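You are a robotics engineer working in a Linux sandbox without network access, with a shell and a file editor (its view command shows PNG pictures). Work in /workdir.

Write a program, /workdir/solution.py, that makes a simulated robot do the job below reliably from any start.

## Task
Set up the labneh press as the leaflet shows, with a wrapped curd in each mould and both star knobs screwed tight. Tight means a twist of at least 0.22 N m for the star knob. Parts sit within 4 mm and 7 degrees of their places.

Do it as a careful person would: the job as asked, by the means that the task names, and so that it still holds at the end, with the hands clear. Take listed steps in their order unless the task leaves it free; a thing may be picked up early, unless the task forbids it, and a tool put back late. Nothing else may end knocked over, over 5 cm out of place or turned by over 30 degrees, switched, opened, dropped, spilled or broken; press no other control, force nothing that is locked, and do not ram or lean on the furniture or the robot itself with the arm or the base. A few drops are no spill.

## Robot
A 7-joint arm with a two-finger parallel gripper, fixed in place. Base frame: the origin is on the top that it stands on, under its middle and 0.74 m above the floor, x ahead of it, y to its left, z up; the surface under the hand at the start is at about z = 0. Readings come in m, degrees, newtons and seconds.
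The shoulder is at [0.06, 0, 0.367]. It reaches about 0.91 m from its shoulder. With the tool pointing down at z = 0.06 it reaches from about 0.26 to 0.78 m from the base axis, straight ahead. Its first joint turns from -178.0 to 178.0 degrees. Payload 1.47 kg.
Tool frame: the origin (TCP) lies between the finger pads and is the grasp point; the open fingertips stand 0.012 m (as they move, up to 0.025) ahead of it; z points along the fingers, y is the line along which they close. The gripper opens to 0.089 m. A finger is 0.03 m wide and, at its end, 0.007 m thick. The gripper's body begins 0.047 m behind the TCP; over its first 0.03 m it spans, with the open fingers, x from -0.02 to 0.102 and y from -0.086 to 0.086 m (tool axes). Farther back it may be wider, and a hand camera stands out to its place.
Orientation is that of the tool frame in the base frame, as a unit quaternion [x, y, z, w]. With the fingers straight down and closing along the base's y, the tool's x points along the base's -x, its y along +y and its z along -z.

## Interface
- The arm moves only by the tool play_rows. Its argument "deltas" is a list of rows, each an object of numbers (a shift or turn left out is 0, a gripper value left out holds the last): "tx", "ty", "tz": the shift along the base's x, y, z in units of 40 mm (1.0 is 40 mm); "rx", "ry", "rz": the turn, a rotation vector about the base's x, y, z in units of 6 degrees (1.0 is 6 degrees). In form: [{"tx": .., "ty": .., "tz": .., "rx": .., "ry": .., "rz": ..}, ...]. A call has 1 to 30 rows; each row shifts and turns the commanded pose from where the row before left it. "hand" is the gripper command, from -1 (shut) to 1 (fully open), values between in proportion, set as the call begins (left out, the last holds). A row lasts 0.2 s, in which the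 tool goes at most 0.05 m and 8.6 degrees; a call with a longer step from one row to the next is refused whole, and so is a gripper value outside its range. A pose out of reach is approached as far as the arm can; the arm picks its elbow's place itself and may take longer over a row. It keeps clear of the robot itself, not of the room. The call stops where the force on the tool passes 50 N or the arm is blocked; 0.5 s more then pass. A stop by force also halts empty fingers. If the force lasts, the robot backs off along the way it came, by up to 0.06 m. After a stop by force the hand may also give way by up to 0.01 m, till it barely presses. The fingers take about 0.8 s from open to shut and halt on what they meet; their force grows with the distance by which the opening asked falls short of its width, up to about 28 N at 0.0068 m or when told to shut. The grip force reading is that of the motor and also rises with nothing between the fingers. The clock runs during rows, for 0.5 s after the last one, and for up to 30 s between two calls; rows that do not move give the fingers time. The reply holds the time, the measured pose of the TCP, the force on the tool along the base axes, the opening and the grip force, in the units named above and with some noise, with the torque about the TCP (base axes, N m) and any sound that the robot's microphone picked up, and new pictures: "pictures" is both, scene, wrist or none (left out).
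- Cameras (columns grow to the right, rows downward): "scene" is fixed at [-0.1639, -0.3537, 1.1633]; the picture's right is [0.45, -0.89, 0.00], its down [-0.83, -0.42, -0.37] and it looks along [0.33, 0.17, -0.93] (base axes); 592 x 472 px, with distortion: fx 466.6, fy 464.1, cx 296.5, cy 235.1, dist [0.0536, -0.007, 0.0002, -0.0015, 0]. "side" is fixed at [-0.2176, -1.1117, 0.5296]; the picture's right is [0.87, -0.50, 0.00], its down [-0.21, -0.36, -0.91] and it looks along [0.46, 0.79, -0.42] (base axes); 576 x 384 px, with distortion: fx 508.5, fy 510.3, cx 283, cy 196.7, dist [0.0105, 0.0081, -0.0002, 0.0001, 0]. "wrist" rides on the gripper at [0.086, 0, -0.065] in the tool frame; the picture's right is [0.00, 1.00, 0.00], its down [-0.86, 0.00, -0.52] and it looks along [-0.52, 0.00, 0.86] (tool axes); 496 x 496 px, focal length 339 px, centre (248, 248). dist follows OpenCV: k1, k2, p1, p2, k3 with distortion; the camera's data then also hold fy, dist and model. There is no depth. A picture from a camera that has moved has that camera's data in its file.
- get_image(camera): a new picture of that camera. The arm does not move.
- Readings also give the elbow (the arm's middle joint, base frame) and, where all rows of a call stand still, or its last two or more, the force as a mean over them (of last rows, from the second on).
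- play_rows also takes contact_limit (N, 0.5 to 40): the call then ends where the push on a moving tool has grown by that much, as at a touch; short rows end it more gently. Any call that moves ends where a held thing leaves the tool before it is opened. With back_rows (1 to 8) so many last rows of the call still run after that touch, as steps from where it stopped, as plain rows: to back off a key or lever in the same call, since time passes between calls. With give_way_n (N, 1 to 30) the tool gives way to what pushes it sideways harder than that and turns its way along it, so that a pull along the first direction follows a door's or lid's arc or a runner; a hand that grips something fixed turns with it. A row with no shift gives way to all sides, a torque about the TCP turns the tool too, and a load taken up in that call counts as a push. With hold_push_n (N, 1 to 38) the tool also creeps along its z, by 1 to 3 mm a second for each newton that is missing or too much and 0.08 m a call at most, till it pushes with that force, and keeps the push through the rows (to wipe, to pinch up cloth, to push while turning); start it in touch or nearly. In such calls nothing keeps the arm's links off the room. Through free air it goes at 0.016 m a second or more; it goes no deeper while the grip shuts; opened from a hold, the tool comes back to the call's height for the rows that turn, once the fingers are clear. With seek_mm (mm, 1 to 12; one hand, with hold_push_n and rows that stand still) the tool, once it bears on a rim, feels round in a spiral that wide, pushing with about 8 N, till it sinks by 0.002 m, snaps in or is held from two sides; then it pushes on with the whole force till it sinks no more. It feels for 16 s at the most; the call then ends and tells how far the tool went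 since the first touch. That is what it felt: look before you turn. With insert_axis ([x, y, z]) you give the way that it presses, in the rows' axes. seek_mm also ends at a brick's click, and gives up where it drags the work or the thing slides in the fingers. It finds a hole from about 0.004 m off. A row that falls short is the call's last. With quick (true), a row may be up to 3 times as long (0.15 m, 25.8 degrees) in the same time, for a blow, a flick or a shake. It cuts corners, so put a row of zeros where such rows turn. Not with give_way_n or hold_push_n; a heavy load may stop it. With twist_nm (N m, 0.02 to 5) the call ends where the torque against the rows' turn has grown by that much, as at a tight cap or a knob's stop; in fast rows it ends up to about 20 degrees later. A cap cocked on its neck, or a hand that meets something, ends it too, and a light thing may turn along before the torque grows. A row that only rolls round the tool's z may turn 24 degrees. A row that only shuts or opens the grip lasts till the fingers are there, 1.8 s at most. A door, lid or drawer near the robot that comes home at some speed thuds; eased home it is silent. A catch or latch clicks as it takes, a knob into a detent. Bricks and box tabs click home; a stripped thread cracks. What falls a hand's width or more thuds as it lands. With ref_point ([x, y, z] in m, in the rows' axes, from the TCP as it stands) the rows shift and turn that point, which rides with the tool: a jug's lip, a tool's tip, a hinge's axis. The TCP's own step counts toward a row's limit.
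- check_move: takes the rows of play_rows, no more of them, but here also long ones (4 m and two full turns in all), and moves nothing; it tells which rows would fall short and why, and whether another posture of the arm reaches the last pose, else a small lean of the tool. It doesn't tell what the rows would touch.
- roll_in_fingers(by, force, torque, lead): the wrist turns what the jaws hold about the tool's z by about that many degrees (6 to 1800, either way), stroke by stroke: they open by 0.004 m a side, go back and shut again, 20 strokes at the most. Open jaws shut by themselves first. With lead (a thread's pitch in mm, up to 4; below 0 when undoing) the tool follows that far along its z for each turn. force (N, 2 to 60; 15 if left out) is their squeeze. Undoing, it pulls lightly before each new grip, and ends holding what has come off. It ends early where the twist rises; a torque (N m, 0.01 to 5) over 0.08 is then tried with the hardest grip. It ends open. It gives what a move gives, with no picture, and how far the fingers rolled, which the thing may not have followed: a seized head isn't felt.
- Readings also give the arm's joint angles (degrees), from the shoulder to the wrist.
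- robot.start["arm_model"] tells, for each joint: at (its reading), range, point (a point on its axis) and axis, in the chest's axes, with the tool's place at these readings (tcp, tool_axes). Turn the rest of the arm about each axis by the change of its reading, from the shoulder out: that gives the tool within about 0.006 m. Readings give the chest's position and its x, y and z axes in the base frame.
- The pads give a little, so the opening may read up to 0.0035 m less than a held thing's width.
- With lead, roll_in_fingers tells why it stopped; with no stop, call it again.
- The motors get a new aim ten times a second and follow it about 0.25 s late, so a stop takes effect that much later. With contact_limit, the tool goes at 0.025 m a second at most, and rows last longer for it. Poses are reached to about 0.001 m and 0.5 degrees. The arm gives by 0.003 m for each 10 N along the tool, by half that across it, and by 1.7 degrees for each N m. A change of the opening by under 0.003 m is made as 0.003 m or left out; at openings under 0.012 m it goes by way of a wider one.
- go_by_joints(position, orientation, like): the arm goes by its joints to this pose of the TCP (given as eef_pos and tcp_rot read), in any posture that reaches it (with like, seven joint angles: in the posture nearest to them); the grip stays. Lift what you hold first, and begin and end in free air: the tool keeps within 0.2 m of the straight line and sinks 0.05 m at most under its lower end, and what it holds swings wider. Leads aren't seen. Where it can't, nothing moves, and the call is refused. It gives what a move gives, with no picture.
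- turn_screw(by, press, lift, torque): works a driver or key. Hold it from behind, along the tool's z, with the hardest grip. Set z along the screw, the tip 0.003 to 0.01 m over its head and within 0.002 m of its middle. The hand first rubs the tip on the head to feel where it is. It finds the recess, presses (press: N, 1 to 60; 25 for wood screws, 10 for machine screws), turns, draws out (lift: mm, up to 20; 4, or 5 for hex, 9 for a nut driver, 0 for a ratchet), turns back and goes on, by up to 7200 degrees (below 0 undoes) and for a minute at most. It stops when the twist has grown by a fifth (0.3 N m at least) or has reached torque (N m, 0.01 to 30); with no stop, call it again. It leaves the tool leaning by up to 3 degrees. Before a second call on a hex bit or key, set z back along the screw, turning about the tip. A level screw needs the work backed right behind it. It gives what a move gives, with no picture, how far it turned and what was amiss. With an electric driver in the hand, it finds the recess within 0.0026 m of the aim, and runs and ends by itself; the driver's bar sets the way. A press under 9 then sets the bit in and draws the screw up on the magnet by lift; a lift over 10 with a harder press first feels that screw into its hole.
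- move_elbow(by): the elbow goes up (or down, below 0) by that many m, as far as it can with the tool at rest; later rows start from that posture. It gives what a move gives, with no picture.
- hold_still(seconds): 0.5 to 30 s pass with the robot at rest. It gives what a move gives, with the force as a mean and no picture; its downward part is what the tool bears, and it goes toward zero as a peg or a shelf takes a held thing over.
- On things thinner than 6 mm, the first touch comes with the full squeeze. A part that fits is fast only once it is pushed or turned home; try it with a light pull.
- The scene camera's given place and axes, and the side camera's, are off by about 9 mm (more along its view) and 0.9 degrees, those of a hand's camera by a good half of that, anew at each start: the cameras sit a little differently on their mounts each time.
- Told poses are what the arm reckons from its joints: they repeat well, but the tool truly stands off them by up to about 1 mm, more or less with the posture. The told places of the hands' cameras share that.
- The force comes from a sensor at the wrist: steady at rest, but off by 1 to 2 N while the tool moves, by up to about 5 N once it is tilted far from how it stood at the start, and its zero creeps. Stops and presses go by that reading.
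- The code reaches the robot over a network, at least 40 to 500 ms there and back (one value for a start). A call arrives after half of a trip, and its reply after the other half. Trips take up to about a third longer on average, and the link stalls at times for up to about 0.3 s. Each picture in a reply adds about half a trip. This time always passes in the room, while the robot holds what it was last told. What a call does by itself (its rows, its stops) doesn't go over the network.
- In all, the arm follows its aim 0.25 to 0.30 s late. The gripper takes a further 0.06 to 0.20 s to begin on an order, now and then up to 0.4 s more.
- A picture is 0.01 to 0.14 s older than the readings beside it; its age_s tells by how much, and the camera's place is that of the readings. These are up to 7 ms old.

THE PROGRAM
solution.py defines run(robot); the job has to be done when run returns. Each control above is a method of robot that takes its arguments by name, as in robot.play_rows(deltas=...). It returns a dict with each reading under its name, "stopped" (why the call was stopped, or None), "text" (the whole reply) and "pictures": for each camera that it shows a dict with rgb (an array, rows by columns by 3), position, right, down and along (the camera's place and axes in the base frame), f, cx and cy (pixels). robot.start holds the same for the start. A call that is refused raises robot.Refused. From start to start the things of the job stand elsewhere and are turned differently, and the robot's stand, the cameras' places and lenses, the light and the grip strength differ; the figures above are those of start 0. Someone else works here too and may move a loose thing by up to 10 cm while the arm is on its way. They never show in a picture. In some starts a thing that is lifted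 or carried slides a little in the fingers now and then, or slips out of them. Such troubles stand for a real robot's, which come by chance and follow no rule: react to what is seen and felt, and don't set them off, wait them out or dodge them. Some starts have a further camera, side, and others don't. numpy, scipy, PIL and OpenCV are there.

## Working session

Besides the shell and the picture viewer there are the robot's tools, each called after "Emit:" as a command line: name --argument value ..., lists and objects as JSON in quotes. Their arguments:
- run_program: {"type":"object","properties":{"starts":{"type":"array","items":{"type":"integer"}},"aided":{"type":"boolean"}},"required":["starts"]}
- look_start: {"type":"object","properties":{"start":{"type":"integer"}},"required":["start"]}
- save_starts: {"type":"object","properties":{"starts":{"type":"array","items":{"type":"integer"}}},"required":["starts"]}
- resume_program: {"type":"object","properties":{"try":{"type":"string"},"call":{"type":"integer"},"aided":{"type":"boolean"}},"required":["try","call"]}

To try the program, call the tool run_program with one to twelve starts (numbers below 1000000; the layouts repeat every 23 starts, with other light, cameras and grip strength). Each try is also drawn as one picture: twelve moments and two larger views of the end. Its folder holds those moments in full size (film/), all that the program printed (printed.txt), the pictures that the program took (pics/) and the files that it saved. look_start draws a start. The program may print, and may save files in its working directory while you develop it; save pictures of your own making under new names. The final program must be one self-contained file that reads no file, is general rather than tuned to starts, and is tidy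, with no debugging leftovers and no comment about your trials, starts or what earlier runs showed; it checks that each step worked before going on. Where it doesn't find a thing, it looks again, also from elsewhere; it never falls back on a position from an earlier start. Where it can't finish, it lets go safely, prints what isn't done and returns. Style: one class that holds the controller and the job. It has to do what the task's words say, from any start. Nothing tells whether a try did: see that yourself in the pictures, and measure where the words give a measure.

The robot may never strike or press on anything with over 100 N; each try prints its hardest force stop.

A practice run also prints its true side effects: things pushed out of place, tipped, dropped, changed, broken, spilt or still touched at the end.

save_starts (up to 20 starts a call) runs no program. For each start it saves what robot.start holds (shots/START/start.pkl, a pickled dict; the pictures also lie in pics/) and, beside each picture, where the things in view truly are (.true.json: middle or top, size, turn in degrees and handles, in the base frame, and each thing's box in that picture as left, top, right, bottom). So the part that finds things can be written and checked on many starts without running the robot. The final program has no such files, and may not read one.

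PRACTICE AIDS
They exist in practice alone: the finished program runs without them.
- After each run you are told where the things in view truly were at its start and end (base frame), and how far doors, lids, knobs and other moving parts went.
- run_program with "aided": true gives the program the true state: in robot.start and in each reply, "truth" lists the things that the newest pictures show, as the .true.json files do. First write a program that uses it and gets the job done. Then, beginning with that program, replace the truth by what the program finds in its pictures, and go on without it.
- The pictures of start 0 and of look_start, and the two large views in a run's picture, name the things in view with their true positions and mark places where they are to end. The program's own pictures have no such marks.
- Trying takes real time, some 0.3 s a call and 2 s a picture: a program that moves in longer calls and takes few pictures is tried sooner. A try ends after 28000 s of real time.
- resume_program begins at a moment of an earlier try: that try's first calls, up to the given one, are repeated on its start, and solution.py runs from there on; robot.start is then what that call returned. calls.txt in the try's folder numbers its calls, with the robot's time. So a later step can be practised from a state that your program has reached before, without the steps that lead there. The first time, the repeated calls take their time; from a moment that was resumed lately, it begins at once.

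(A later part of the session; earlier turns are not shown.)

```bash
cd /workdir && sed -n 1,420p solution.py
```

```text
"""Sets up the labneh press in the leaflet's order: tray, moulds, curds, plungers, bar, collars, star knobs.

Things are found in the wrist camera's pictures by colour and measured by fitting their known
outlines to the edges there. Poses are 4 x 4 matrices in the base frame, in metres and degrees;
a thing's own frame has its origin in the middle of its underside.
"""
from contextlib import suppress
from functools import lru_cache
from itertools import cycle, islice, product
from types import SimpleNamespace

import cv2
import numpy as np
from scipy.ndimage import map_coordinates
from scipy.spatial import ConvexHull
from scipy.spatial.transform import Rotation


def frame(place=(0, 0, 0), turn=(0, 0, 0)):
    """The pose with this origin and this rotation vector."""
    pose = np.eye(4)
    pose[:3, :3] = Rotation.from_rotvec(np.array(turn, float), degrees=True).as_matrix()
    pose[:3, 3] = place
    return pose


def shifted(pose, shift):
    return frame(shift) @ pose


def apply(pose, points):
    return np.asarray(points) @ pose[:3, :3].T + pose[:3, 3]


def turn_between(first, second):
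    return Rotation.from_matrix(second[:3, :3] @ first[:3, :3].T).as_rotvec(degrees=True)


def distance(first, second):
    return np.linalg.norm(first[:3, 3] - second[:3, 3])


def yaw_of(pose):
    return np.degrees(np.arctan2(pose[1, 0] - pose[0, 1], pose[0, 0] + pose[1, 1]))


def tilt_of(pose):
    return np.degrees(np.arccos(np.clip(pose[2, 2], -1, 1)))


def wrap(angle, period=360):
    return (angle + period / 2) % period - period / 2


def ring(radius, z, x=0.0, y=0.0, count=40):
    angles = np.arange(count) * 2 * np.pi / count
    return np.c_[x + radius * np.cos(angles), y + radius * np.sin(angles), np.full(count, z)]


def oblong(length, width, z, corner=0.0003):
    points = ring(corner, z, count=16) @ frame(turn=(0, 0, 11.25))[:3, :3].T
    points[:, :2] += np.sign(points[:, :2]) * [length / 2 - corner, width / 2 - corner]
    return points


def block(xs, ys, zs):
    return np.array(list(product(xs, ys, zs)), float)


def solid(*layers):
    """The convex body round these points: its corners and its faces (normal, offset)."""
    corners = np.concatenate(layers)
    faces = ConvexHull(corners).equations
    return SimpleNamespace(corners=corners, faces=faces[np.unique(faces.round(5), axis=0, return_index=True)[1]])


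def rounded(radius, low, high, bevel, x=0.0, y=0.0, count=40):
    """A cylinder with bevelled edges."""
    layers = ((radius - bevel, low), (radius, low + bevel), (radius, high - bevel), (radius - bevel, high))
    return solid(*(ring(r, z, x, y, count) for r, z in layers))


def skin(body, step):
    """Points about a step apart all over a convex body."""
    low, high = body.corners.min(0), body.corners.max(0)
    points = block(*(np.linspace(a, b, int((b - a) / step) + 2) for a, b in zip(low, high)))
    for _ in range(3):
        beyond = points @ body.faces[:, :3].T + body.faces[:, 3]
        depth = beyond.max(1)
        points = points - body.faces[beyond.argmax(1), :3] * np.maximum(depth, 0)[:, None]
    return points[depth > -0.5 * step]


def shape(colours, solids, rims=(), period=None, hollow=False, reversible=False):
    """A kind of thing.

    Rims are sharp edges on its top or underside; period is the turn that leaves it the same; a
    reversible one may stand on either end.
    """
    corners = np.concatenate([body.corners for body in solids])
    radius = np.hypot(*corners[:, :2].T).max()
    return SimpleNamespace(colours=colours, solids=solids, rims=rims, period=period, hollow=hollow, corners=corners,
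                           reversible=reversible, height=corners[:, 2].max(), radius=radius, long=radius > 0.05,
                           skin=np.concatenate([skin(body, 0.008 + np.ptp(corners) / 50) for body in solids]))


HIDDEN, WOOD, DARK, LIGHT, TAN, RED = range(6)

SLAB_TOP = 0.024
ROD_X, ROD_TOP = 0.1, 0.145
SEAT_X, TRAY_WALL_Y, FLOOR = 0.038, 0.0415, 0.004
BAR_Z, COLLAR_Z, KNOB_Z, KNOB_ON_Z = 0.106, 0.124, 0.134, 0.142

SHAPES = {
    "base": shape((LIGHT,), [
        solid(oblong(0.247, 0.127, 0, 0.002), oblong(0.25, 0.13, 0.0015, 0.003),
              oblong(0.25, 0.13, SLAB_TOP - 0.0015, 0.003), oblong(0.247, 0.127, SLAB_TOP, 0.002)),
        *(rounded(0.004, SLAB_TOP, ROD_TOP, 0.001, x, count=16) for x in (-ROD_X, ROD_X))], period=180),
    "tray": shape((LIGHT, DARK), [solid(oblong(0.156, 0.081, 0, 0.008), oblong(0.16, 0.085, 0.003, 0.01),
                                        oblong(0.16, 0.085, 0.02, 0.01))],
                  [oblong(0.1568, 0.0818, 0.0206, 0.0085),
                   *(ring(radius, 0.01, x) for radius in (0.0308, 0.034) for x in (-SEAT_X, SEAT_X))],
                  period=180, hollow=True),
    "mould": shape((LIGHT, DARK), [rounded(0.029, 0, 0.056, 0.0002)], [ring(0.027, 0.056)], hollow=True),
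    "curd": shape((LIGHT,), [rounded(0.0242, 0, 0.04, 0.0025)], reversible=True),
    "plunger": shape((TAN,), [rounded(0.025, 0, 0.008, 0.0007), rounded(0.01, 0.0075, 0.034, 0.0006, count=24)]),
    "bar": shape((TAN,), [solid(block((-0.12, 0.12), (-0.015, 0.015), (0, 0.018)))],
                 [ring(0.0047, 0.018, x, count=20) for x in (-ROD_X, ROD_X)], period=180, reversible=True),
    "collar": shape((RED,), [rounded(0.011, 0, 0.01, 0.0003)], [ring(0.0045, 0.01, count=24)], reversible=True),
    "knob": shape((DARK,), [rounded(0.0162, 0.008, 0.022, 0.0002), rounded(0.0105, 0, 0.0085, 0.0002, count=24),
                            *(rounded(0.0055, 0.0095, 0.021, 0.0008, x, y, 16) for x, y, _ in ring(0.014, 0, count=6))],
                  [ring(radius, z, count=24) for radius, z in ((0.0064, 0.022), (0.0041, 0.022), (0.0045, 0))],
                  period=60),
    "slate": shape((DARK,), [solid(oblong(0.15, 0.085, 0, 0.002), oblong(0.15, 0.085, 0.008, 0.002))], period=180),
    "leaflet": shape((LIGHT, DARK), [solid(block((-0.21, 0.21), (-0.0965, 0.0965), (0,)),
                                           block((-0.21, 0.21), (0.05,), (0.265,)))], period=360),
}
COUNTS = dict(base=1, leaflet=1, tray=1, bar=1, slate=1, mould=2, curd=2, plunger=2, collar=2, knob=2)

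STAND = [solid(block((-0.13, 0.14), (-0.125, 0.225), (0.068, 0.1))), rounded(0.105, 0, 0.07, 0.001, count=16),
         rounded(0.06, 0.1, 0.43, 0.001, 0.06, count=16)]
CAMERA = frame((0.086, 0, -0.0645), (0, -31.1, 0)) @ frame(turn=(0, 0, 90))
DOWN = frame(turn=(180, 0, 0))
OPEN = 0.089


def tip_lead(gap):
    """How far the fingertips, which swing on links, stand ahead of the TCP at this opening."""
    return np.sqrt(0.055 ** 2 - (gap / 2 - 0.009) ** 2) - 0.0295


@lru_cache(maxsize=None)
def hand_model(gap_mm):
    """The fingers as bodies, and points all over the hand with the room each needs, in the tool frame."""
    half, tip = gap_mm / 2000, tip_lead(gap_mm / 1000)
    width = (-0.015, 0.015)
    pieces = [block(width, (half, half + 0.0072), (tip - 0.018, tip)),
              block(width, (half, half + 0.011), (tip - 0.04, tip - 0.018)),
              np.r_[block((-0.017, 0.017), (half, half + 0.016), (tip - 0.04, tip - 0.052)),
                    block((-0.018, 0.018), (half / 2, 0.06 + 0.58 * half), (-0.06, -0.1))]]
    fingers = [solid(piece * [1, side, 1]) for piece in pieces for side in (1, -1)]
    parts = [(skin(finger, 0.007), 0.0) for finger in fingers]
    parts += [(skin(solid(block((-0.02, 0.102), (-0.024, 0.024), (-0.047, -0.095))), 0.011), 0.004),
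              (skin(rounded(0.043, -0.29, -0.077, 0.001, count=12), 0.016), 0.008)]
    return SimpleNamespace(fingers=fingers, points=np.concatenate([points for points, _ in parts]),
                           room=np.concatenate([np.full(len(points), room) for points, room in parts]))


SHOULDER = np.array([0.06, 0, 0.367])
ROOM = 0.015
SHORT = "the arm fell short"


def from_polar(key):
    """The tool's pose for: radius and bearing from the first joint, height, spin, sideways and inward lean."""
    radius, bearing, z, spin, side, inward = key
    return (frame((SHOULDER[0], 0, 0), (0, 0, bearing)) @ frame((radius, 0, z), (side, inward, 0))
            @ frame(turn=(0, 0, spin)) @ DOWN)


def to_polar(pose):
    x, y, z = pose[:3, 3]
    bearing = np.degrees(np.arctan2(y, x - SHOULDER[0]))
    local = frame(turn=(0, 0, -bearing)) @ pose @ DOWN
    hinge = np.cross((0, 0, 1), local[:3, 2])
    lean = hinge * tilt_of(local) / (np.linalg.norm(hinge) + 1e-12)
    return np.array([np.hypot(x - SHOULDER[0], y), bearing, z, yaw_of(frame(turn=-lean) @ local), *lean[:2]])


def line(start, end, step, turn_step=6.0):
    """Poses along the straight way from one pose to another, without the first."""
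    turn = turn_between(start, end)
    count = int(max(distance(start, end) / step, np.linalg.norm(turn) / turn_step)) + 1
    return [frame(start[:3, 3] + (end - start)[:3, 3] * share, turn * share) @ shifted(start, -start[:3, 3])
            for share in np.arange(1, count + 1) / count]


def arc(first, second, step=0.035, turn_step=7.0):
    """Poses along the way round the first joint from one polar key to another, without the first."""
    change = second - first
    length = np.linalg.norm([change[0], change[2], np.radians(change[1]) * max(first[0], second[0])])
    turn = max(abs(change[1] + change[3]), abs(change[1]), abs(change[3])) + np.hypot(*change[4:])
    count = int(max(length / step, turn / turn_step)) + 1
    return [from_polar(first + change * share) for share in np.arange(1, count + 1) / count]


def wrist_of(tool):
    """Where the sixth joint lies, offset from the tool's axis toward the shoulder."""
    place = apply(tool, (0, 0, -0.247))
    inward = SHOULDER - place
    inward -= tool[:3, 2] * (inward @ tool[:3, 2])
    return place + 0.076 * inward / np.linalg.norm(inward)


def handling(width, tip, yaws, rise, play, spot=(0, 0), drop=0.0, spare=0.02, stray=0.005, slant=7, waist=None):
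    """How a kind of part is handled.

    It is taken where it is width wide, by fingers that come with room to spare, at one of these yaws,
    with their tips this high on it and at this spot from its middle. It clears its seat when it is
    rise above it, and is let go drop above it. It counts as seated up to play too high, stray to the
    side and slant askew. When it has fallen over it is taken by its waist, given as a height and a width.
    """
    return SimpleNamespace(width=width, tip=tip, yaws=yaws, rise=rise, play=play, spot=spot, drop=drop,
                           spare=spare, stray=stray, slant=slant, waist=waist)


ALL_ROUND = range(0, 360, 15)
PARTS = {
    "tray": handling(0.003, 0.0105, (0, 180), 0.012, 0.0025, spot=(0, TRAY_WALL_Y), spare=0.013, slant=2),
    "mould": handling(0.058, 0.03, ALL_ROUND, 0.018, 0.0035, waist=(0.028, 0.058)),
    "curd": handling(0.0485, 0.024, ALL_ROUND, 0.052, 0.004, drop=0.033, stray=0.009, slant=25, waist=(0.02, 0.0485)),
    "plunger": handling(0.02, 0.016, ALL_ROUND, 0.012, 0.004, waist=(0.004, 0.05)),
    "bar": handling(0.03, 0.003, (0, 180), ROD_TOP - BAR_Z, 0.004, spot=(0.02, 0), waist=(0.009, 0.018)),
    "collar": handling(0.022, 0.002, ALL_ROUND, ROD_TOP - COLLAR_Z, 0.003, waist=(0.005, 0.022)),
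    "knob": handling(0.0355, 0.006, range(0, 360, 60), ROD_TOP - KNOB_ON_Z, 0.0015, waist=(0.015, 0.037)),
}
LEAN_RANGE = (-35, 70)
LEANS = (-35, -20, 0, 20, 36, 55)
ROLLS = (0, 60, 120)
SPOT_RADII = (0.35, 0.4, 0.45, 0.5, 0.55, 0.6)
CURD_SQUEEZE = 0.0033
LEAST_STEP = 0.0032
PITCH = 0.00125
TWIST = 0.34

SURVEY = ([(0.485, bearing, 0.4, 0, 0, -36) for bearing in (80, 35, -10, -55, -100)]
          + [(0.33, bearing, 0.33, 0, 0, -10) for bearing in (-90, -35, 10, 60)])
SWING = 70
ELBOW_UP = (0, -38, 0, 158, 0, 60, 0)
WRIST_OVER = (90, -32, -70, 136, 145, -62, -137)
FLIP_OVER = (15, -30, -15, 145, 105, 25, -95)
FLIP_BACK = (15, -30, -15, 145, 75, -25, -65)


def new_thing(kind, pose):
    return SimpleNamespace(kind=kind, form=SHAPES[kind], pose=pose, quality=1.0, placed=False, unsure=False,
                           troubles=0, cramped=0, seat=None, seems=np.eye(4), clarity=0.0)


class Trouble(Exception):
    """A step did not go as it should, and is worth another try."""


class Failure(Exception):
    """The job cannot be finished."""


class LabnehPress:
    """The controller and the job."""

    def __init__(self, robot):
        self.robot = robot
        self.arm = SimpleNamespace(**{name: np.array(value) for name, value in robot.start["arm_model"].items()})
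        self.mount = CAMERA.copy()
        self.wood_tone = self.usual_wood = np.array([0.27, 0.24, 4.5])
        self.things, self.room, self.missed, self.held = [], [], [], None
        self.read(robot.start)

    # ------------------------------------------------------------------ pictures

    def digest(self, picture, place, gap):
        """A wrist picture with the tool's pose, its edges and a colour class for each pixel."""
        tool = np.eye(4)
        axes = Rotation.from_matrix(np.c_[picture["right"], picture["down"], picture["along"]]).as_matrix()
        tool[:3, :3], tool[:3, 3] = axes @ CAMERA[:3, :3].T, place
        image = cv2.GaussianBlur(picture["rgb"].astype(np.float32), (0, 0), 0.7)
        gain = float(np.exp(np.clip(4.5 - self.usual_wood[2], 0, 0.8)))
        view = SimpleNamespace(tool=tool, gap=gap, image=image * gain, focal=picture["f"],
                               centre=np.array([picture["cx"], picture["cy"]]) - 0.5)
        logs = np.log(cv2.GaussianBlur(image, (0, 0), 0.7) + 4)
        view.tone = np.dstack([logs[..., 0] - logs[..., 1], logs[..., 1] - logs[..., 2], logs.mean(2)])
        across, down = (cv2.Sobel(view.image, cv2.CV_32F, dx, 1 - dx) / 8 for dx in (1, 0))
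        tensor = np.dstack([(across * across).sum(2), (across * down).sum(2), (down * down).sum(2)])
        view.tensor = cv2.GaussianBlur(tensor, (0, 0), 1.0)
        self.classify(view)
        return view

    def classify(self, view):
        """Gives each pixel a colour class, by how it differs from the table's wood in that view."""
        red, yellow, _ = np.moveaxis(view.tone - self.usual_wood, 2, 0)
        brown = (red > -0.13) & (red < 0.23) & (yellow > -0.2) & (yellow - red < 0.09)
        if brown.mean() > 0.04:
            self.wood_tone = np.median(view.tone[brown], axis=0)
        red, yellow, light = np.moveaxis(view.tone - self.wood_tone, 2, 0)
        classes = np.select([red - yellow > 0.2, (yellow - red > 0.11) & (yellow > 0), red > -0.14, light > 0.28],
                            [RED, TAN, WOOD, LIGHT], DARK).astype(np.uint8)
        fingers = [apply(view.tool, finger.corners) for finger in hand_model(round(view.gap * 1000)).fingers]
        view.aloft = self.hide(classes, view, fingers)
        view.aground = self.hide(view.aloft, view, [STAND[0].corners])

    def learn_wood(self, views):
        """Takes the wood's colour in the room's light from the table before the robot."""
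        tones = []
        for view in views:
            table = np.zeros_like(view.aground)
            self.paint(table, view, block((0.2, 0.5), (-0.4, 0.3), (0,)))
            tones.append(view.tone[(table > 0) & (view.aground != HIDDEN)])
        self.usual_wood = np.median(np.concatenate(tones), axis=0)
        for view in views:
            self.classify(view)

    def project(self, view, points):
        camera = view.tool @ self.mount
        local = (points - camera[:3, 3]) @ camera[:3, :3]
        return local[..., :2] / np.maximum(local[..., 2:], 0.01) * view.focal + view.centre

    def paint(self, mask, view, corners):
        """Marks the part of the picture that a convex body covers."""
        pixels = np.clip(self.project(view, corners), -5000, 5000).astype(np.int32)
        cv2.fillConvexPoly(mask, cv2.convexHull(pixels), 1)

    def hide(self, classes, view, bodies):
        """The colour classes without what these convex bodies cover."""
        hidden = np.zeros_like(classes)
        for corners in bodies:
            self.paint(hidden, view, corners)
        return np.where(cv2.dilate(hidden, np.ones((7, 7), np.uint8)) > 0, HIDDEN, classes).astype(np.uint8)

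    @staticmethod
    def classes_for(view, z):
        """A view's colour classes for things at this height; low ones may lie behind the robot's stand."""
        return view.aloft if z > 0.05 else view.aground

    def classes_at(self, view, points, z):
        pixels = np.clip(self.project(view, points), -9, 9999).astype(np.float32)
        return cv2.remap(self.classes_for(view, z), pixels[..., 0], pixels[..., 1], cv2.INTER_NEAREST,
                         borderValue=HIDDEN)

    # ------------------------------------------------------------------ outlines

    def outline(self, thing, pose, view, others=()):
        """Visible points of a thing's silhouette and rims, in its own frame, with their normals in the picture."""
        form = thing.form
        eye = (view.tool @ self.mount)[:3, 3]
        loops = [body.corners[cv2.convexHull(self.project(view, apply(pose, body.corners)).astype(np.float32),
                                             returnPoints=False)[:, 0]] for body in form.solids]
        level = (eye - pose[:3, 3]) @ pose[:3, 2]
        loops += [rim for rim in form.rims if (level > form.height if rim[0, 2] else level < 0)]
        points, normals, owners = [], [], []
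        for index, loop in enumerate(loops):
            loop = np.r_[loop, loop[:1]]
            pixels = self.project(view, apply(pose, loop))
            steps = np.diff(pixels, axis=0)
            run = np.r_[0, np.cumsum(np.linalg.norm(steps, axis=1) + 1e-9)]
            marks = np.linspace(0, run[-1], int(np.clip(run[-1] / 3, 12, 260)), endpoint=False) + 0.01
            legs = np.searchsorted(run, marks).clip(1, len(steps)) - 1
            points.append(np.stack([np.interp(marks, run, loop[:, k]) for k in range(3)], 1))
            normals.append(steps[legs, ::-1] * [1, -1] / np.diff(run)[legs, None])
            owners.append(np.full(len(marks), index))
        points, normals, owners = map(np.concatenate, (points, normals, owners))
        world = apply(pose, points)
        seen = self.classes_at(view, world[None], pose[2, 3])[0] != HIDDEN
        for index, body in enumerate(form.solids):
            seen &= (owners == index) | ~self.blocks(body, form.hollow, pose, world, eye)
        for other in others:
            for body in other.form.solids:
                seen &= ~self.blocks(body, other.form.hollow, other.pose, world, eye)
        return points[seen], normals[seen], seen.mean()

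    @staticmethod
    def blocks(body, hollow, pose, points, eye):
        """Which of the points a convex body hides from the eye. A hollow one is open at the top."""
        back = np.linalg.inv(pose)
        near = apply(back, points) @ body.faces[:, :3].T + body.faces[:, 3] + 0.0002
        far = apply(back, eye) @ body.faces[:, :3].T + body.faces[:, 3]
        crossing = near / np.where(abs(near - far) < 1e-9, 1e-9, near - far)
        enter = np.where(far < near, crossing, 0).max(1).clip(0)
        leave = np.where(far > near, crossing, 1)
        through_top = hollow & (enter == 0) & (body.faces[leave.argmin(1), 2] > 0.6)
        return (enter < leave.min(1).clip(max=1)) & ~through_top

    @staticmethod
    def nudged(pose, pivot, axes, step):
        """The pose shifted and turned about a pivot by a step given along these axes."""
        return frame(pivot + axes @ step[:3], axes @ step[3:]) @ shifted(pose, -pivot)

    def sweep(self, thing, pose, views, ranges, axes=np.eye(3), others=()):
        """Of the poses on a grid of steps round this one, the one that lies best on edges, and how well."""
        steps = np.array(list(product(*ranges)), float)
        pivot = apply(pose, (0, 0, thing.form.height / 2))
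        turns = Rotation.from_rotvec(steps[:, 3:] @ axes.T, degrees=True).as_matrix()
        scores, count = np.zeros(len(steps)), 1
        for view in views:
            points, normals, _ = self.outline(thing, pose, view, others)
            if len(points) < 10:
                continue
            every = len(points) // 150 + 1
            arms, (nx, ny) = apply(pose, points[::every]) - pivot, normals[::every].T
            moved = arms @ turns.transpose(0, 2, 1) + (pivot + steps[:, :3] @ axes.T)[:, None]
            pixels = np.clip(self.project(view, moved), -9, 9999).astype(np.float32)
            tensor = cv2.remap(view.tensor, pixels[..., 0], pixels[..., 1], cv2.INTER_LINEAR)
            strength = np.sqrt((tensor * np.c_[nx * nx, 2 * nx * ny, ny * ny]).sum(2).clip(0))
            scores += (strength / (strength + 10)).sum(1)
            count += len(arms)
        size = (abs(steps) / (abs(steps).max(0) + 1e-9)).max(1)
        best = np.argmax(scores * (1 - 0.04 * size) - 1e-6 * size)
        return self.nudged(pose, pivot, axes, steps[best]), scores[best] / count

    @staticmethod
    def find_edges(view, pixels, normals, reach):
```

```bash
cd /workdir && sed -n 420,800p solution.py
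```

```text
    def find_edges(view, pixels, normals, reach):
        """How far along each normal the nearest clear edge lies, and whether there is one."""
        offsets = np.arange(-reach - 1, reach + 1.01, 0.5)
        lines = pixels[:, None] + offsets[:, None] * normals[:, None]
        colours = np.dstack([map_coordinates(view.image[..., k], [lines[..., 1], lines[..., 0]], order=1,
                                             mode="nearest") for k in range(3)])
        slope = np.linalg.norm(colours[:, 2:] - colours[:, :-2], axis=2)
        before, at, after = slope[:, :-2], slope[:, 1:-1], slope[:, 2:]
        offsets = offsets[2:-2]
        merit = np.where((at >= before) & (at > after) & (at > 6), at / (1 + (offsets / reach) ** 2), 0)
        best = np.arange(len(pixels)), merit.argmax(1)
        bend = np.minimum(before[best] - 2 * at[best] + after[best], -1e-6)
        return offsets[best[1]] + 0.25 * (before[best] - after[best]) / bend, merit[best] > 0

    def fit(self, thing, pose, views, spread, axes=np.eye(3), others=(), reaches=(4, 3, 2, 2), calibrate=False):
        """Draws a thing's outline onto the edges. Returns the pose and the share of the outline that lies on one.

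        spread says how far the pose may be off, along and about the axes. With calibrate, the
        camera's place on the hand is fitted as well.
        """
        spread = np.r_[spread, np.array([0.006] * 3 + [0.8] * 3) * calibrate] + 1e-8
        total, support = np.zeros(12), 0.0
        for reach in reaches:
            pivot = apply(pose, (0, 0, thing.form.height / 2))
            slopes, errors, count = [], [], 0
            for view in views:
                points, normals, _ = self.outline(thing, pose, view, others)
                if len(points) < 10:
                    continue
                count += len(points)
                world, camera = apply(pose, points), view.tool @ self.mount
                offsets, found = self.find_edges(view, self.project(view, world), normals, reach)
                local = (world - camera[:3, 3]) @ camera[:3, :3]
                pull = np.c_[normals, -(normals * local[:, :2]).sum(1) / local[:, 2]] * view.focal / local[:, 2:]
                push = pull @ camera[:3, :3].T
                slopes.append(np.c_[push @ axes, np.radians(np.cross(world - pivot, push) @ axes),
                                    -pull, -np.radians(np.cross(local, pull))][found])
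                errors.append(offsets[found])
            if sum(map(len, errors)) < 10:
                return pose, 0.0
            slopes, errors = np.concatenate(slopes) * spread, np.concatenate(errors)
            step = np.zeros(12)
            for scale in (reach, reach / 2, reach / 4, reach / 4):
                weighted = slopes.T * 0.3 / (1 + ((errors - slopes @ step) / scale) ** 2)
                step = np.linalg.solve(weighted @ slopes + np.eye(12), weighted @ errors - total)
            support = np.sum(abs(errors - slopes @ step) < 1.0) / count
            total += step
            step = step * spread
            pose = self.nudged(pose, pivot, axes, step[:6])
            self.mount = self.mount @ frame(step[6:9], step[9:])
        return pose, support

    def colour_match(self, thing, pose, views, others=()):
        """The share of the thing's silhouette that has its colour, and how much of that colour lies round it."""
        form, hits, counts = thing.form, np.zeros(2), np.ones(2)
        for view in views:
            classes = self.classes_for(view, pose[2, 3])
            mask, hidden = np.zeros_like(classes), (classes == HIDDEN).astype(np.uint8)
            for body in form.solids:
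                self.paint(mask, view, apply(pose, body.corners))
            for other in others:
                if other.pose[2, 3] > pose[2, 3] + 0.001:
                    for body in other.form.solids:
                        self.paint(hidden, view, apply(other.pose, body.corners))
            band = cv2.dilate(mask, np.ones((11, 11), np.uint8)) - cv2.dilate(mask, np.ones((5, 5), np.uint8))
            band = self.hide(band, view, [apply(other.pose, other.form.solids[0].corners)
                                          for other in (*others, *self.all_of("slate"))])
            regions = [classes[(region > 0) & (hidden == 0)] for region in (mask, band)]
            hits += [np.isin(pixels, form.colours).sum() for pixels in regions]
            counts += [len(pixels) for pixels in regions]
        return hits / counts

    # ------------------------------------------------------------------ finding things

    def top_map(self, views, z, cell, middle, span):
        """For each cell of a level grid, how many views see each colour class there."""
        ticks = np.arange(-span, span, cell)
        xs, ys = np.meshgrid(middle[0] + ticks, middle[1] + ticks)
        grid = np.dstack([xs, ys, np.full_like(xs, z)])
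        votes = np.zeros((*xs.shape, 6), np.float32)
        for view in views:
            votes += np.eye(6, dtype=np.float32)[self.classes_at(view, grid, z)]
        votes[..., HIDDEN] = 0
        return grid, votes / np.maximum(votes.sum(2, keepdims=True), 1)

    def find_table(self, views):
        """The corners of the wooden top."""
        grid, votes = self.top_map(views, 0, 0.005, (0.3, 0), 0.95)
        wood = cv2.morphologyEx((votes[..., WOOD] > 0.3).astype(np.uint8), cv2.MORPH_OPEN, np.ones((5, 5), np.uint8))
        _, labels, stats, _ = cv2.connectedComponentsWithStats(wood)
        points = grid[labels == 1 + stats[1:, cv2.CC_STAT_AREA].argmax()][:, :2].astype(np.float32)
        self.table = cv2.approxPolyDP(cv2.convexHull(points), 0.012, True)[:, 0]

    def inset(self, place):
        """How far a place lies within the table's edge and beside the robot's stand."""
        within = cv2.pointPolygonTest(self.table, (float(place[0]), float(place[1])), True)
        offsets = (STAND[0].corners - place)[:, :2]
        return min(within, max(*offsets.min(0), *-offsets.max(0)))

    def blobs(self, kind, views, middle, span):
        """Poses at which a patch of the kind's colour and size stands out from what lies round it."""
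        form = SHAPES[kind]
        body = form.solids[0]
        cell = float(np.clip(form.radius / 14, 0.002, 0.008))
        z = 0 if kind == "leaflet" else body.corners[:, 2].mean()
        grid, votes = self.top_map(views, z, cell, middle, span)
        colour, known = votes[..., list(form.colours)].sum(2), votes.sum(2)
        half, rim = int(form.radius / cell) + 8, 9
        yaws = np.arange(0, 180, 6) if form.long else [0]
        scores = []
        for yaw in yaws:
            inner = np.zeros((2 * half + 1,) * 2, np.float32)
            corners = apply(frame(turn=(0, 0, yaw)), body.corners)[:, :2] / cell + half
            cv2.fillConvexPoly(inner, cv2.convexHull(corners.round().astype(np.int32)), 1)
            outer = cv2.dilate(inner, cv2.getStructuringElement(cv2.MORPH_ELLIPSE, (rim + 4,) * 2))
            outer -= cv2.dilate(inner, np.ones((3, 3), np.uint8))
            shares = [cv2.filter2D(colour, -1, k) / np.maximum(cv2.filter2D(known, -1, k), 0.6 * k.sum())
                      for k in (inner, outer)]
            scores.append(shares[0] - shares[1])
        score, turn = np.max(scores, axis=0), np.argmax(scores, axis=0)
        peaks = np.argwhere((score > 0.25) & (score >= cv2.dilate(score, np.ones((half,) * 2, np.uint8))))
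        peaks = sorted(map(tuple, peaks), key=lambda peak: -score[peak])
        margin = -0.03 if kind == "leaflet" else 0.005
        return [frame((*grid[peak][:2], 0), (0, 0, yaws[turn[peak]])) for peak in peaks
                if self.inset(grid[peak]) > margin][:8]

    def neighbours(self, thing, pose):
        """The things that may hide part of this one at this pose."""
        if self.held:
            self.held.pose = self.tool @ self.held.in_hand
        return [other for other in self.things if other is not thing and other.kind not in ("leaflet", "slate")
                and distance(other.pose, pose) < 0.08 + other.form.radius + thing.form.radius]

    def measure(self, thing, views, slack=0.008):
        """Measures a thing that is near its believed pose. Returns the pose and a quality from 0 to 1."""
        form, pose, others = thing.form, thing.pose, self.neighbours(thing, thing.pose)
        views = [view for view in views if self.outline(thing, pose, view, others)[2] > 0.12]
        if not views:
            return pose, 0.0
        shifts = np.linspace(-slack, slack, 17)
        yaws = np.arange(-4, 4.1, 1) if form.long else [0]
        starts = [pose @ frame(turn=(0, 0, yaw)) for yaw in (range(-30, 30, 10) if form.period == 60 else [0])]
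        pose = max((self.sweep(thing, start, views, (shifts, shifts, [0], [0], [0], yaws), others=others)
                    for start in starts), key=lambda swept: swept[1])[0]
        return self.rate(thing, pose, views, (0.005, 0.005, 0, 0, 0, 5 * bool(form.period)), others)

    def rate(self, thing, pose, views, spread, others, axes=np.eye(3)):
        """The fitted pose, and a quality from how its outline and colour agree with the views."""
        pose, support = self.fit(thing, pose, views, spread, axes, others)
        inside, around = self.colour_match(thing, pose, views, others)
        on_wood = apply(pose, thing.form.corners)[:, 2].min() < 0.015 and thing.kind != "leaflet"
        return pose, support * inside * (1 - around * on_wood)

    @staticmethod
    def attitudes(thing, step):
        """The ways, about a step apart, in which a thing may be turned; a long one keeps its heading."""
        form, yaw, leans = thing.form, yaw_of(thing.pose), range(-28, 29, step // 2)
        if form.long:
            return [frame(turn=(0, 0, yaw)) @ frame(turn=(0, pitch, 0)) @ frame(turn=(roll, 0, 0))
                    for pitch, roll in product(leans, range(-90, 90, step) if form.reversible else leans)]
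        return [frame(turn=(0, 0, heading)) @ frame(turn=(0, tilt, 0)) @ frame(turn=(0, 0, spin))
                for tilt in range(0, 91 if form.reversible else 181, step)
                for heading in np.linspace(0, 360, 2 + int(210 / step * abs(np.sin(np.radians(tilt))) ** 0.5))[1:]
                for spin in (range(0, 60, step) if form.period else [yaw - heading])]

    def tumble(self, thing, middle, views, steps, turn_step, others=()):
        """For each attitude of a thing, the pose with its middle near this one that lies best on edges."""
        return [self.sweep(thing, frame(middle) @ attitude @ frame((0, 0, -thing.form.height / 2)), views,
                           (steps, steps, steps, [0], [0], [0]), others=others)
                for attitude in self.attitudes(thing, turn_step)]

    def likelihood(self, thing, pose, slack):
        """From 1 down to 0, as a thing at this pose would reach deeper than the slack into the table or another."""
        points = apply(pose, np.r_[thing.form.skin, [thing.form.solids[0].corners.mean(0)]])
        depths = [0, -points[:, 2].min()]
        for other in self.things:
            if other is not thing and not (other.form.hollow and other.form.radius > thing.form.radius):
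                faces, local = other.form.solids[0].faces, apply(np.linalg.inv(other.pose), points)
                movable = other.kind in PARTS and other.kind != thing.kind and not other.placed
                depths.append(min(-(local @ faces[:, :3].T + faces[:, 3]).max(1).min(), slack if movable else 1))
        return 1 / (1 + (max(depths) / slack) ** 4)

    def best_fit(self, thing, swept, views, count):
        """Fits so many of the swept poses. Returns the one that explains the most edges, and its quality."""
        spread, rated = (0.004, 0.004, 0.004, 10, 10, 10 * bool(thing.form.period)), []
        for pose, _ in sorted(swept, key=lambda result: -result[1] * self.likelihood(thing, result[0], 0.009))[:count]:
            others = self.neighbours(thing, pose)
            pose = self.fit(thing, pose, views, spread, pose[:3, :3], others, (6, 5, 4))[0]
            pose, quality = self.rate(thing, pose, views, spread, others, pose[:3, :3])
            quality *= self.likelihood(thing, pose, 0.0045)
            explained = sum(len(self.outline(thing, pose, view, others)[0]) for view in views)
            rated.append((quality * np.sqrt(explained), pose, quality))
        return max(rated, key=lambda result: result[0])[1:]

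    def measure_askew(self, thing, views):
        """Measures a thing that may lie higher or lower than believed, in any attitude."""
        form, middle = thing.form, frame((0, 0, thing.form.height / 2))
        swept = self.tumble(thing, (thing.pose @ middle)[:3, 3], views, np.linspace(-0.012, 0.012, 9), 15,
                            self.neighbours(thing, thing.pose))
        pose, quality = self.best_fit(thing, swept, views, 16)
        if form.reversible and tilt_of(pose) > 90:
            pose = self.reverse(pose, form)
        props = [other.kind for other in self.things if other is not thing and self.overlaps(thing, other, 0.003)]
        hinge = np.cross(pose[:3, 2], (0, 0, np.sign(pose[2, 2])))
        askew = min(tilt_of(pose), 180 - tilt_of(pose))
        if askew < (2 if form.long else 3.5 if props else 15):
            turn = askew * hinge / (np.linalg.norm(hinge) + 1e-12)
            pose = self.nudged(pose, (pose @ middle)[:3, 3], np.eye(3), np.r_[0, 0, 0, turn])
        low = apply(pose, form.corners)[:, 2].min()
        above = low - SHAPES["slate"].height * ("slate" in props and low > 0.004)
        return shifted(pose, (0, 0, -above * (above < (0.004 if props else 0.02)))), quality

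    @staticmethod
    def reverse(pose, form):
        """The same place, with the thing's other end taken as its top."""
        return pose @ frame((0, 0, form.height)) @ DOWN

    def open_end(self, mould, pose, view):
        """A mould's pose, reversed if it lies on its side and a near view lacks the rim of its open end."""
        other = self.reverse(pose, mould.form)
        rimmed, plain = (self.fit(mould, one, [view], (0.002, 0.002, 0.002, 3, 3, 3))[1] for one in (pose, other))
        return other if 50 < tilt_of(pose) < 130 and rimmed < 0.83 * plain else pose

    def detect(self, kinds, views, middle=(0.3, 0), span=0.9, slack=0.008):
        """Things of these kinds that the views show standing on the table, the surest first."""
        found = []
        for kind in kinds:
            for pose in self.blobs(kind, views, middle, span):
                if kind == "leaflet" and pose[:2, 1] @ pose[:2, 3] < 0:
                    pose = pose @ frame(turn=(0, 0, 180))
                thing = new_thing(kind, pose)
                if not self.taken(thing):
                    thing.pose, thing.quality = self.measure(thing, views, 0.024 if kind == "leaflet" else slack)
                    found.append(thing)
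        return sorted(found, key=lambda thing: -thing.quality)

    def unexplained(self, view, colours):
        """The view with only those edges that border on these colours and belong to no known thing."""
        keep = cv2.dilate(np.isin(view.aloft, colours).astype(np.uint8), np.ones((5, 5), np.uint8))
        for thing in self.things:
            points = self.outline(thing, thing.pose, view, self.neighbours(thing, thing.pose))[0]
            for pixel in self.project(view, apply(thing.pose, points)).round().astype(int):
                cv2.circle(keep, pixel.tolist(), 2, 0, -1)
        return SimpleNamespace(**{**vars(view), "tensor": view.tensor * keep[..., None]})

    def detect_on(self, host, lost, views):
        """What the views show of a lost thing on top of another, against which its colour may not stand out."""
        thing, tile = new_thing(lost.kind, lost.pose), 0.06
        edges, swept = [self.unexplained(view, thing.form.colours) for view in views], []
        low, high = host.form.solids[0].corners.min(0), host.form.solids[0].corners.max(0)
        xs, ys = (tile * (np.arange(count) - (count - 1) / 2) for count in np.ceil((high - low)[:2] / tile - 0.3))
        middles = apply(host.pose, block(xs, ys, np.arange(high[2] + tile / 2, host.form.height + 0.04, tile)[:2]))
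        for middle, swerve in product(middles, (-7, 0, 7) if thing.form.long else (0,)):
            thing.pose = frame(turn=(0, 0, swerve)) @ lost.pose
            swept += self.tumble(thing, middle, edges, np.linspace(-tile / 2, tile / 2, 13), 22)
        thing.pose, thing.quality = self.best_fit(thing, swept, views, 40)
        return thing

    @staticmethod
    def overlaps(first, second, margin=0.0):
        """Whether either thing's middle lies over the other, or with a margin, whether they come that near."""
        def depth(over, under):
            footprint = cv2.convexHull(apply(under.pose, under.form.corners)[:, :2].astype(np.float32))
            inside = cv2.pointPolygonTest(footprint, tuple(map(float, over.pose[:2, 3])), True)
            return inside + (margin and margin + min(over.form.radius, 0.03))
        return max(depth(first, second), depth(second, first)) > 0

    def taken(self, thing):
        """Whether a thing would stand where a known one does; all but dark things may lie on the slate."""
        pairs = [sorted((thing, other), key=lambda one: one.kind == "slate") for other in self.things]
        return any(self.overlaps(upper, lower) for upper, lower in pairs
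                   if lower.kind != "slate" or DARK in upper.form.colours)

    def all_of(self, kind):
        return [thing for thing in self.things if thing.kind == kind]

    def take_stock(self, kinds, views, **where):
        """Adds what the views show of these kinds to the known things."""
        for thing in self.detect([kind for kind in kinds if len(self.all_of(kind)) < COUNTS[kind]], views, **where):
            if thing.quality > 0.2 and len(self.all_of(thing.kind)) < COUNTS[thing.kind] and not self.taken(thing):
                self.things.append(thing)

    # ------------------------------------------------------------------ moving

    def read(self, reply):
        self.reply, self.gap, self.joints = reply, reply["finger_gap"], np.array(reply["joint angles"])
        self.tool = frame(reply["eef_pos"], Rotation.from_quat(reply["tcp_rot"]).as_rotvec(degrees=True))
        return reply

    def play(self, rows, **options):
        try:
            return self.read(self.robot.play_rows(deltas=rows, **options))
        except self.robot.Refused as refusal:
            raise Trouble(f"a move was refused: {refusal}") from None

    @staticmethod
    def row(shift, turn):
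        units = np.r_[np.divide(shift, 0.04), np.divide(turn, 6)]
        return dict(zip(("tx", "ty", "tz", "rx", "ry", "rz"), units.tolist()))

    def rows(self, poses):
        """The rows that lead from where the tool is through these poses."""
        return [self.row((after - before)[:3, 3], turn_between(before, after))
                for before, after in zip([self.tool, *poses], poses)]

    def follow(self, poses, **options):
        """Goes through the poses and comes to rest. Returns why it was stopped, if it was."""
        for first in range(0, len(poses), 25):
            leg = poses[first:first + 25]
            for _ in range(5):
                rows = self.rows(line(self.tool, leg[0], 0.048, 8.3) + leg[1:])
                stopped = self.play(rows + [{}] * 3, **options)["stopped"]
                if not (self.held and "left the tool" in (stopped or "")):
                    break
                if self.held.kind != "curd" or not self.gripping():  # a light grip may only flicker
                    raise Trouble(f"the {self.held.kind} has slipped from the fingers")
                leg = leg[np.argmin([np.linalg.norm(pose - self.tool) for pose in leg]):]
            if stopped or distance(self.tool, leg[-1]) > 0.02 or np.linalg.norm(turn_between(self.tool, leg[-1])) > 8:
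                return stopped or SHORT
        return None

    def move(self, pose, step=0.02, **options):
        return self.follow(line(self.tool, pose, step), **options)

    def aim(self, pose):
        """Goes to a pose more exactly than one move does."""
        for _ in range(3):
            stopped = self.move(pose)
            if stopped:
                raise Trouble(f"the arm was stopped: {stopped}")
            if np.hypot(*(self.tool - pose)[:2, 3]) < 0.0004:
                break

    def set_gap(self, gap):
        self.play([{}], hand=float(np.clip(2 * gap / OPEN - 1, -1, 1)))

    def look(self):
        reply = self.play([{}], pictures="wrist")
        return self.digest(reply["pictures"]["wrist"], self.tool[:3, 3], self.gap)

    def clearance(self, tool, gap, load=None, skip=None):
        """The least room between the room's things and the hand at this pose, with its load."""
        hand = hand_model(round(gap * 1000))
        points, needs = [[wrist_of(tool)], apply(tool, hand.points)], [[0.065], hand.room]
        if load:
            points.append(apply(tool @ load.in_hand, load.form.skin))
            needs.append(np.zeros(len(points[-1])))
        points, needs = np.concatenate(points), np.concatenate(needs)
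        bodies = [(thing.pose, body) for thing in self.things if thing is not self.held and thing is not skip
                  for body in thing.form.solids] + [(np.eye(4), body) for body in STAND + self.room]
        least = 0.05
        for pose, body in bodies:
            corners = apply(pose, body.corners)
            near = np.maximum(corners.min(0) - points, points - corners.max(0)).max(1) - needs < least
            near[0] &= body is not STAND[-1]  # the arm itself keeps its wrist off its column
            if near.any():
                beyond = (points[near] - pose[:3, 3]) @ pose[:3, :3] @ body.faces[:, :3].T + body.faces[:, 3]
                least = min(least, (beyond.max(1) - needs[near]).min())
        return least

    @staticmethod
    def lowest(tool, gap, load=None):
        """The height of the lowest point of the hand and its load."""
        hand = hand_model(round(gap * 1000))
        low = (apply(tool, hand.points)[:, 2] - hand.room).min()
        return min(low, apply(tool @ load.in_hand, load.form.corners)[:, 2].min()) if load else low

    def room_at(self, tool):
        """The least room round the hand, as it is now and with what it holds, at this pose."""
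        return min(self.clearance(tool, self.gap, self.held), self.lowest(tool, self.gap, self.held))

    def draw_clear(self):
        """Raises the hand till it and its load are clear of everything."""
        poses = [shifted(self.tool, (0, 0, rise)) for rise in np.arange(0.02, 0.11, 0.02)]
        self.move(next((pose for pose in poses if self.room_at(pose) > ROOM), poses[-1]), 0.005, contact_limit=12)

    def route(self, goal, nearest):
        """The lowest clear way to a pose that goes round the first joint no nearer than this, or None."""
        start, end = to_polar(self.tool), to_polar(goal)
        if not self.wrist_side():
            start[3] = wrap(start[3] + self.joints[6]) - self.joints[6]
```

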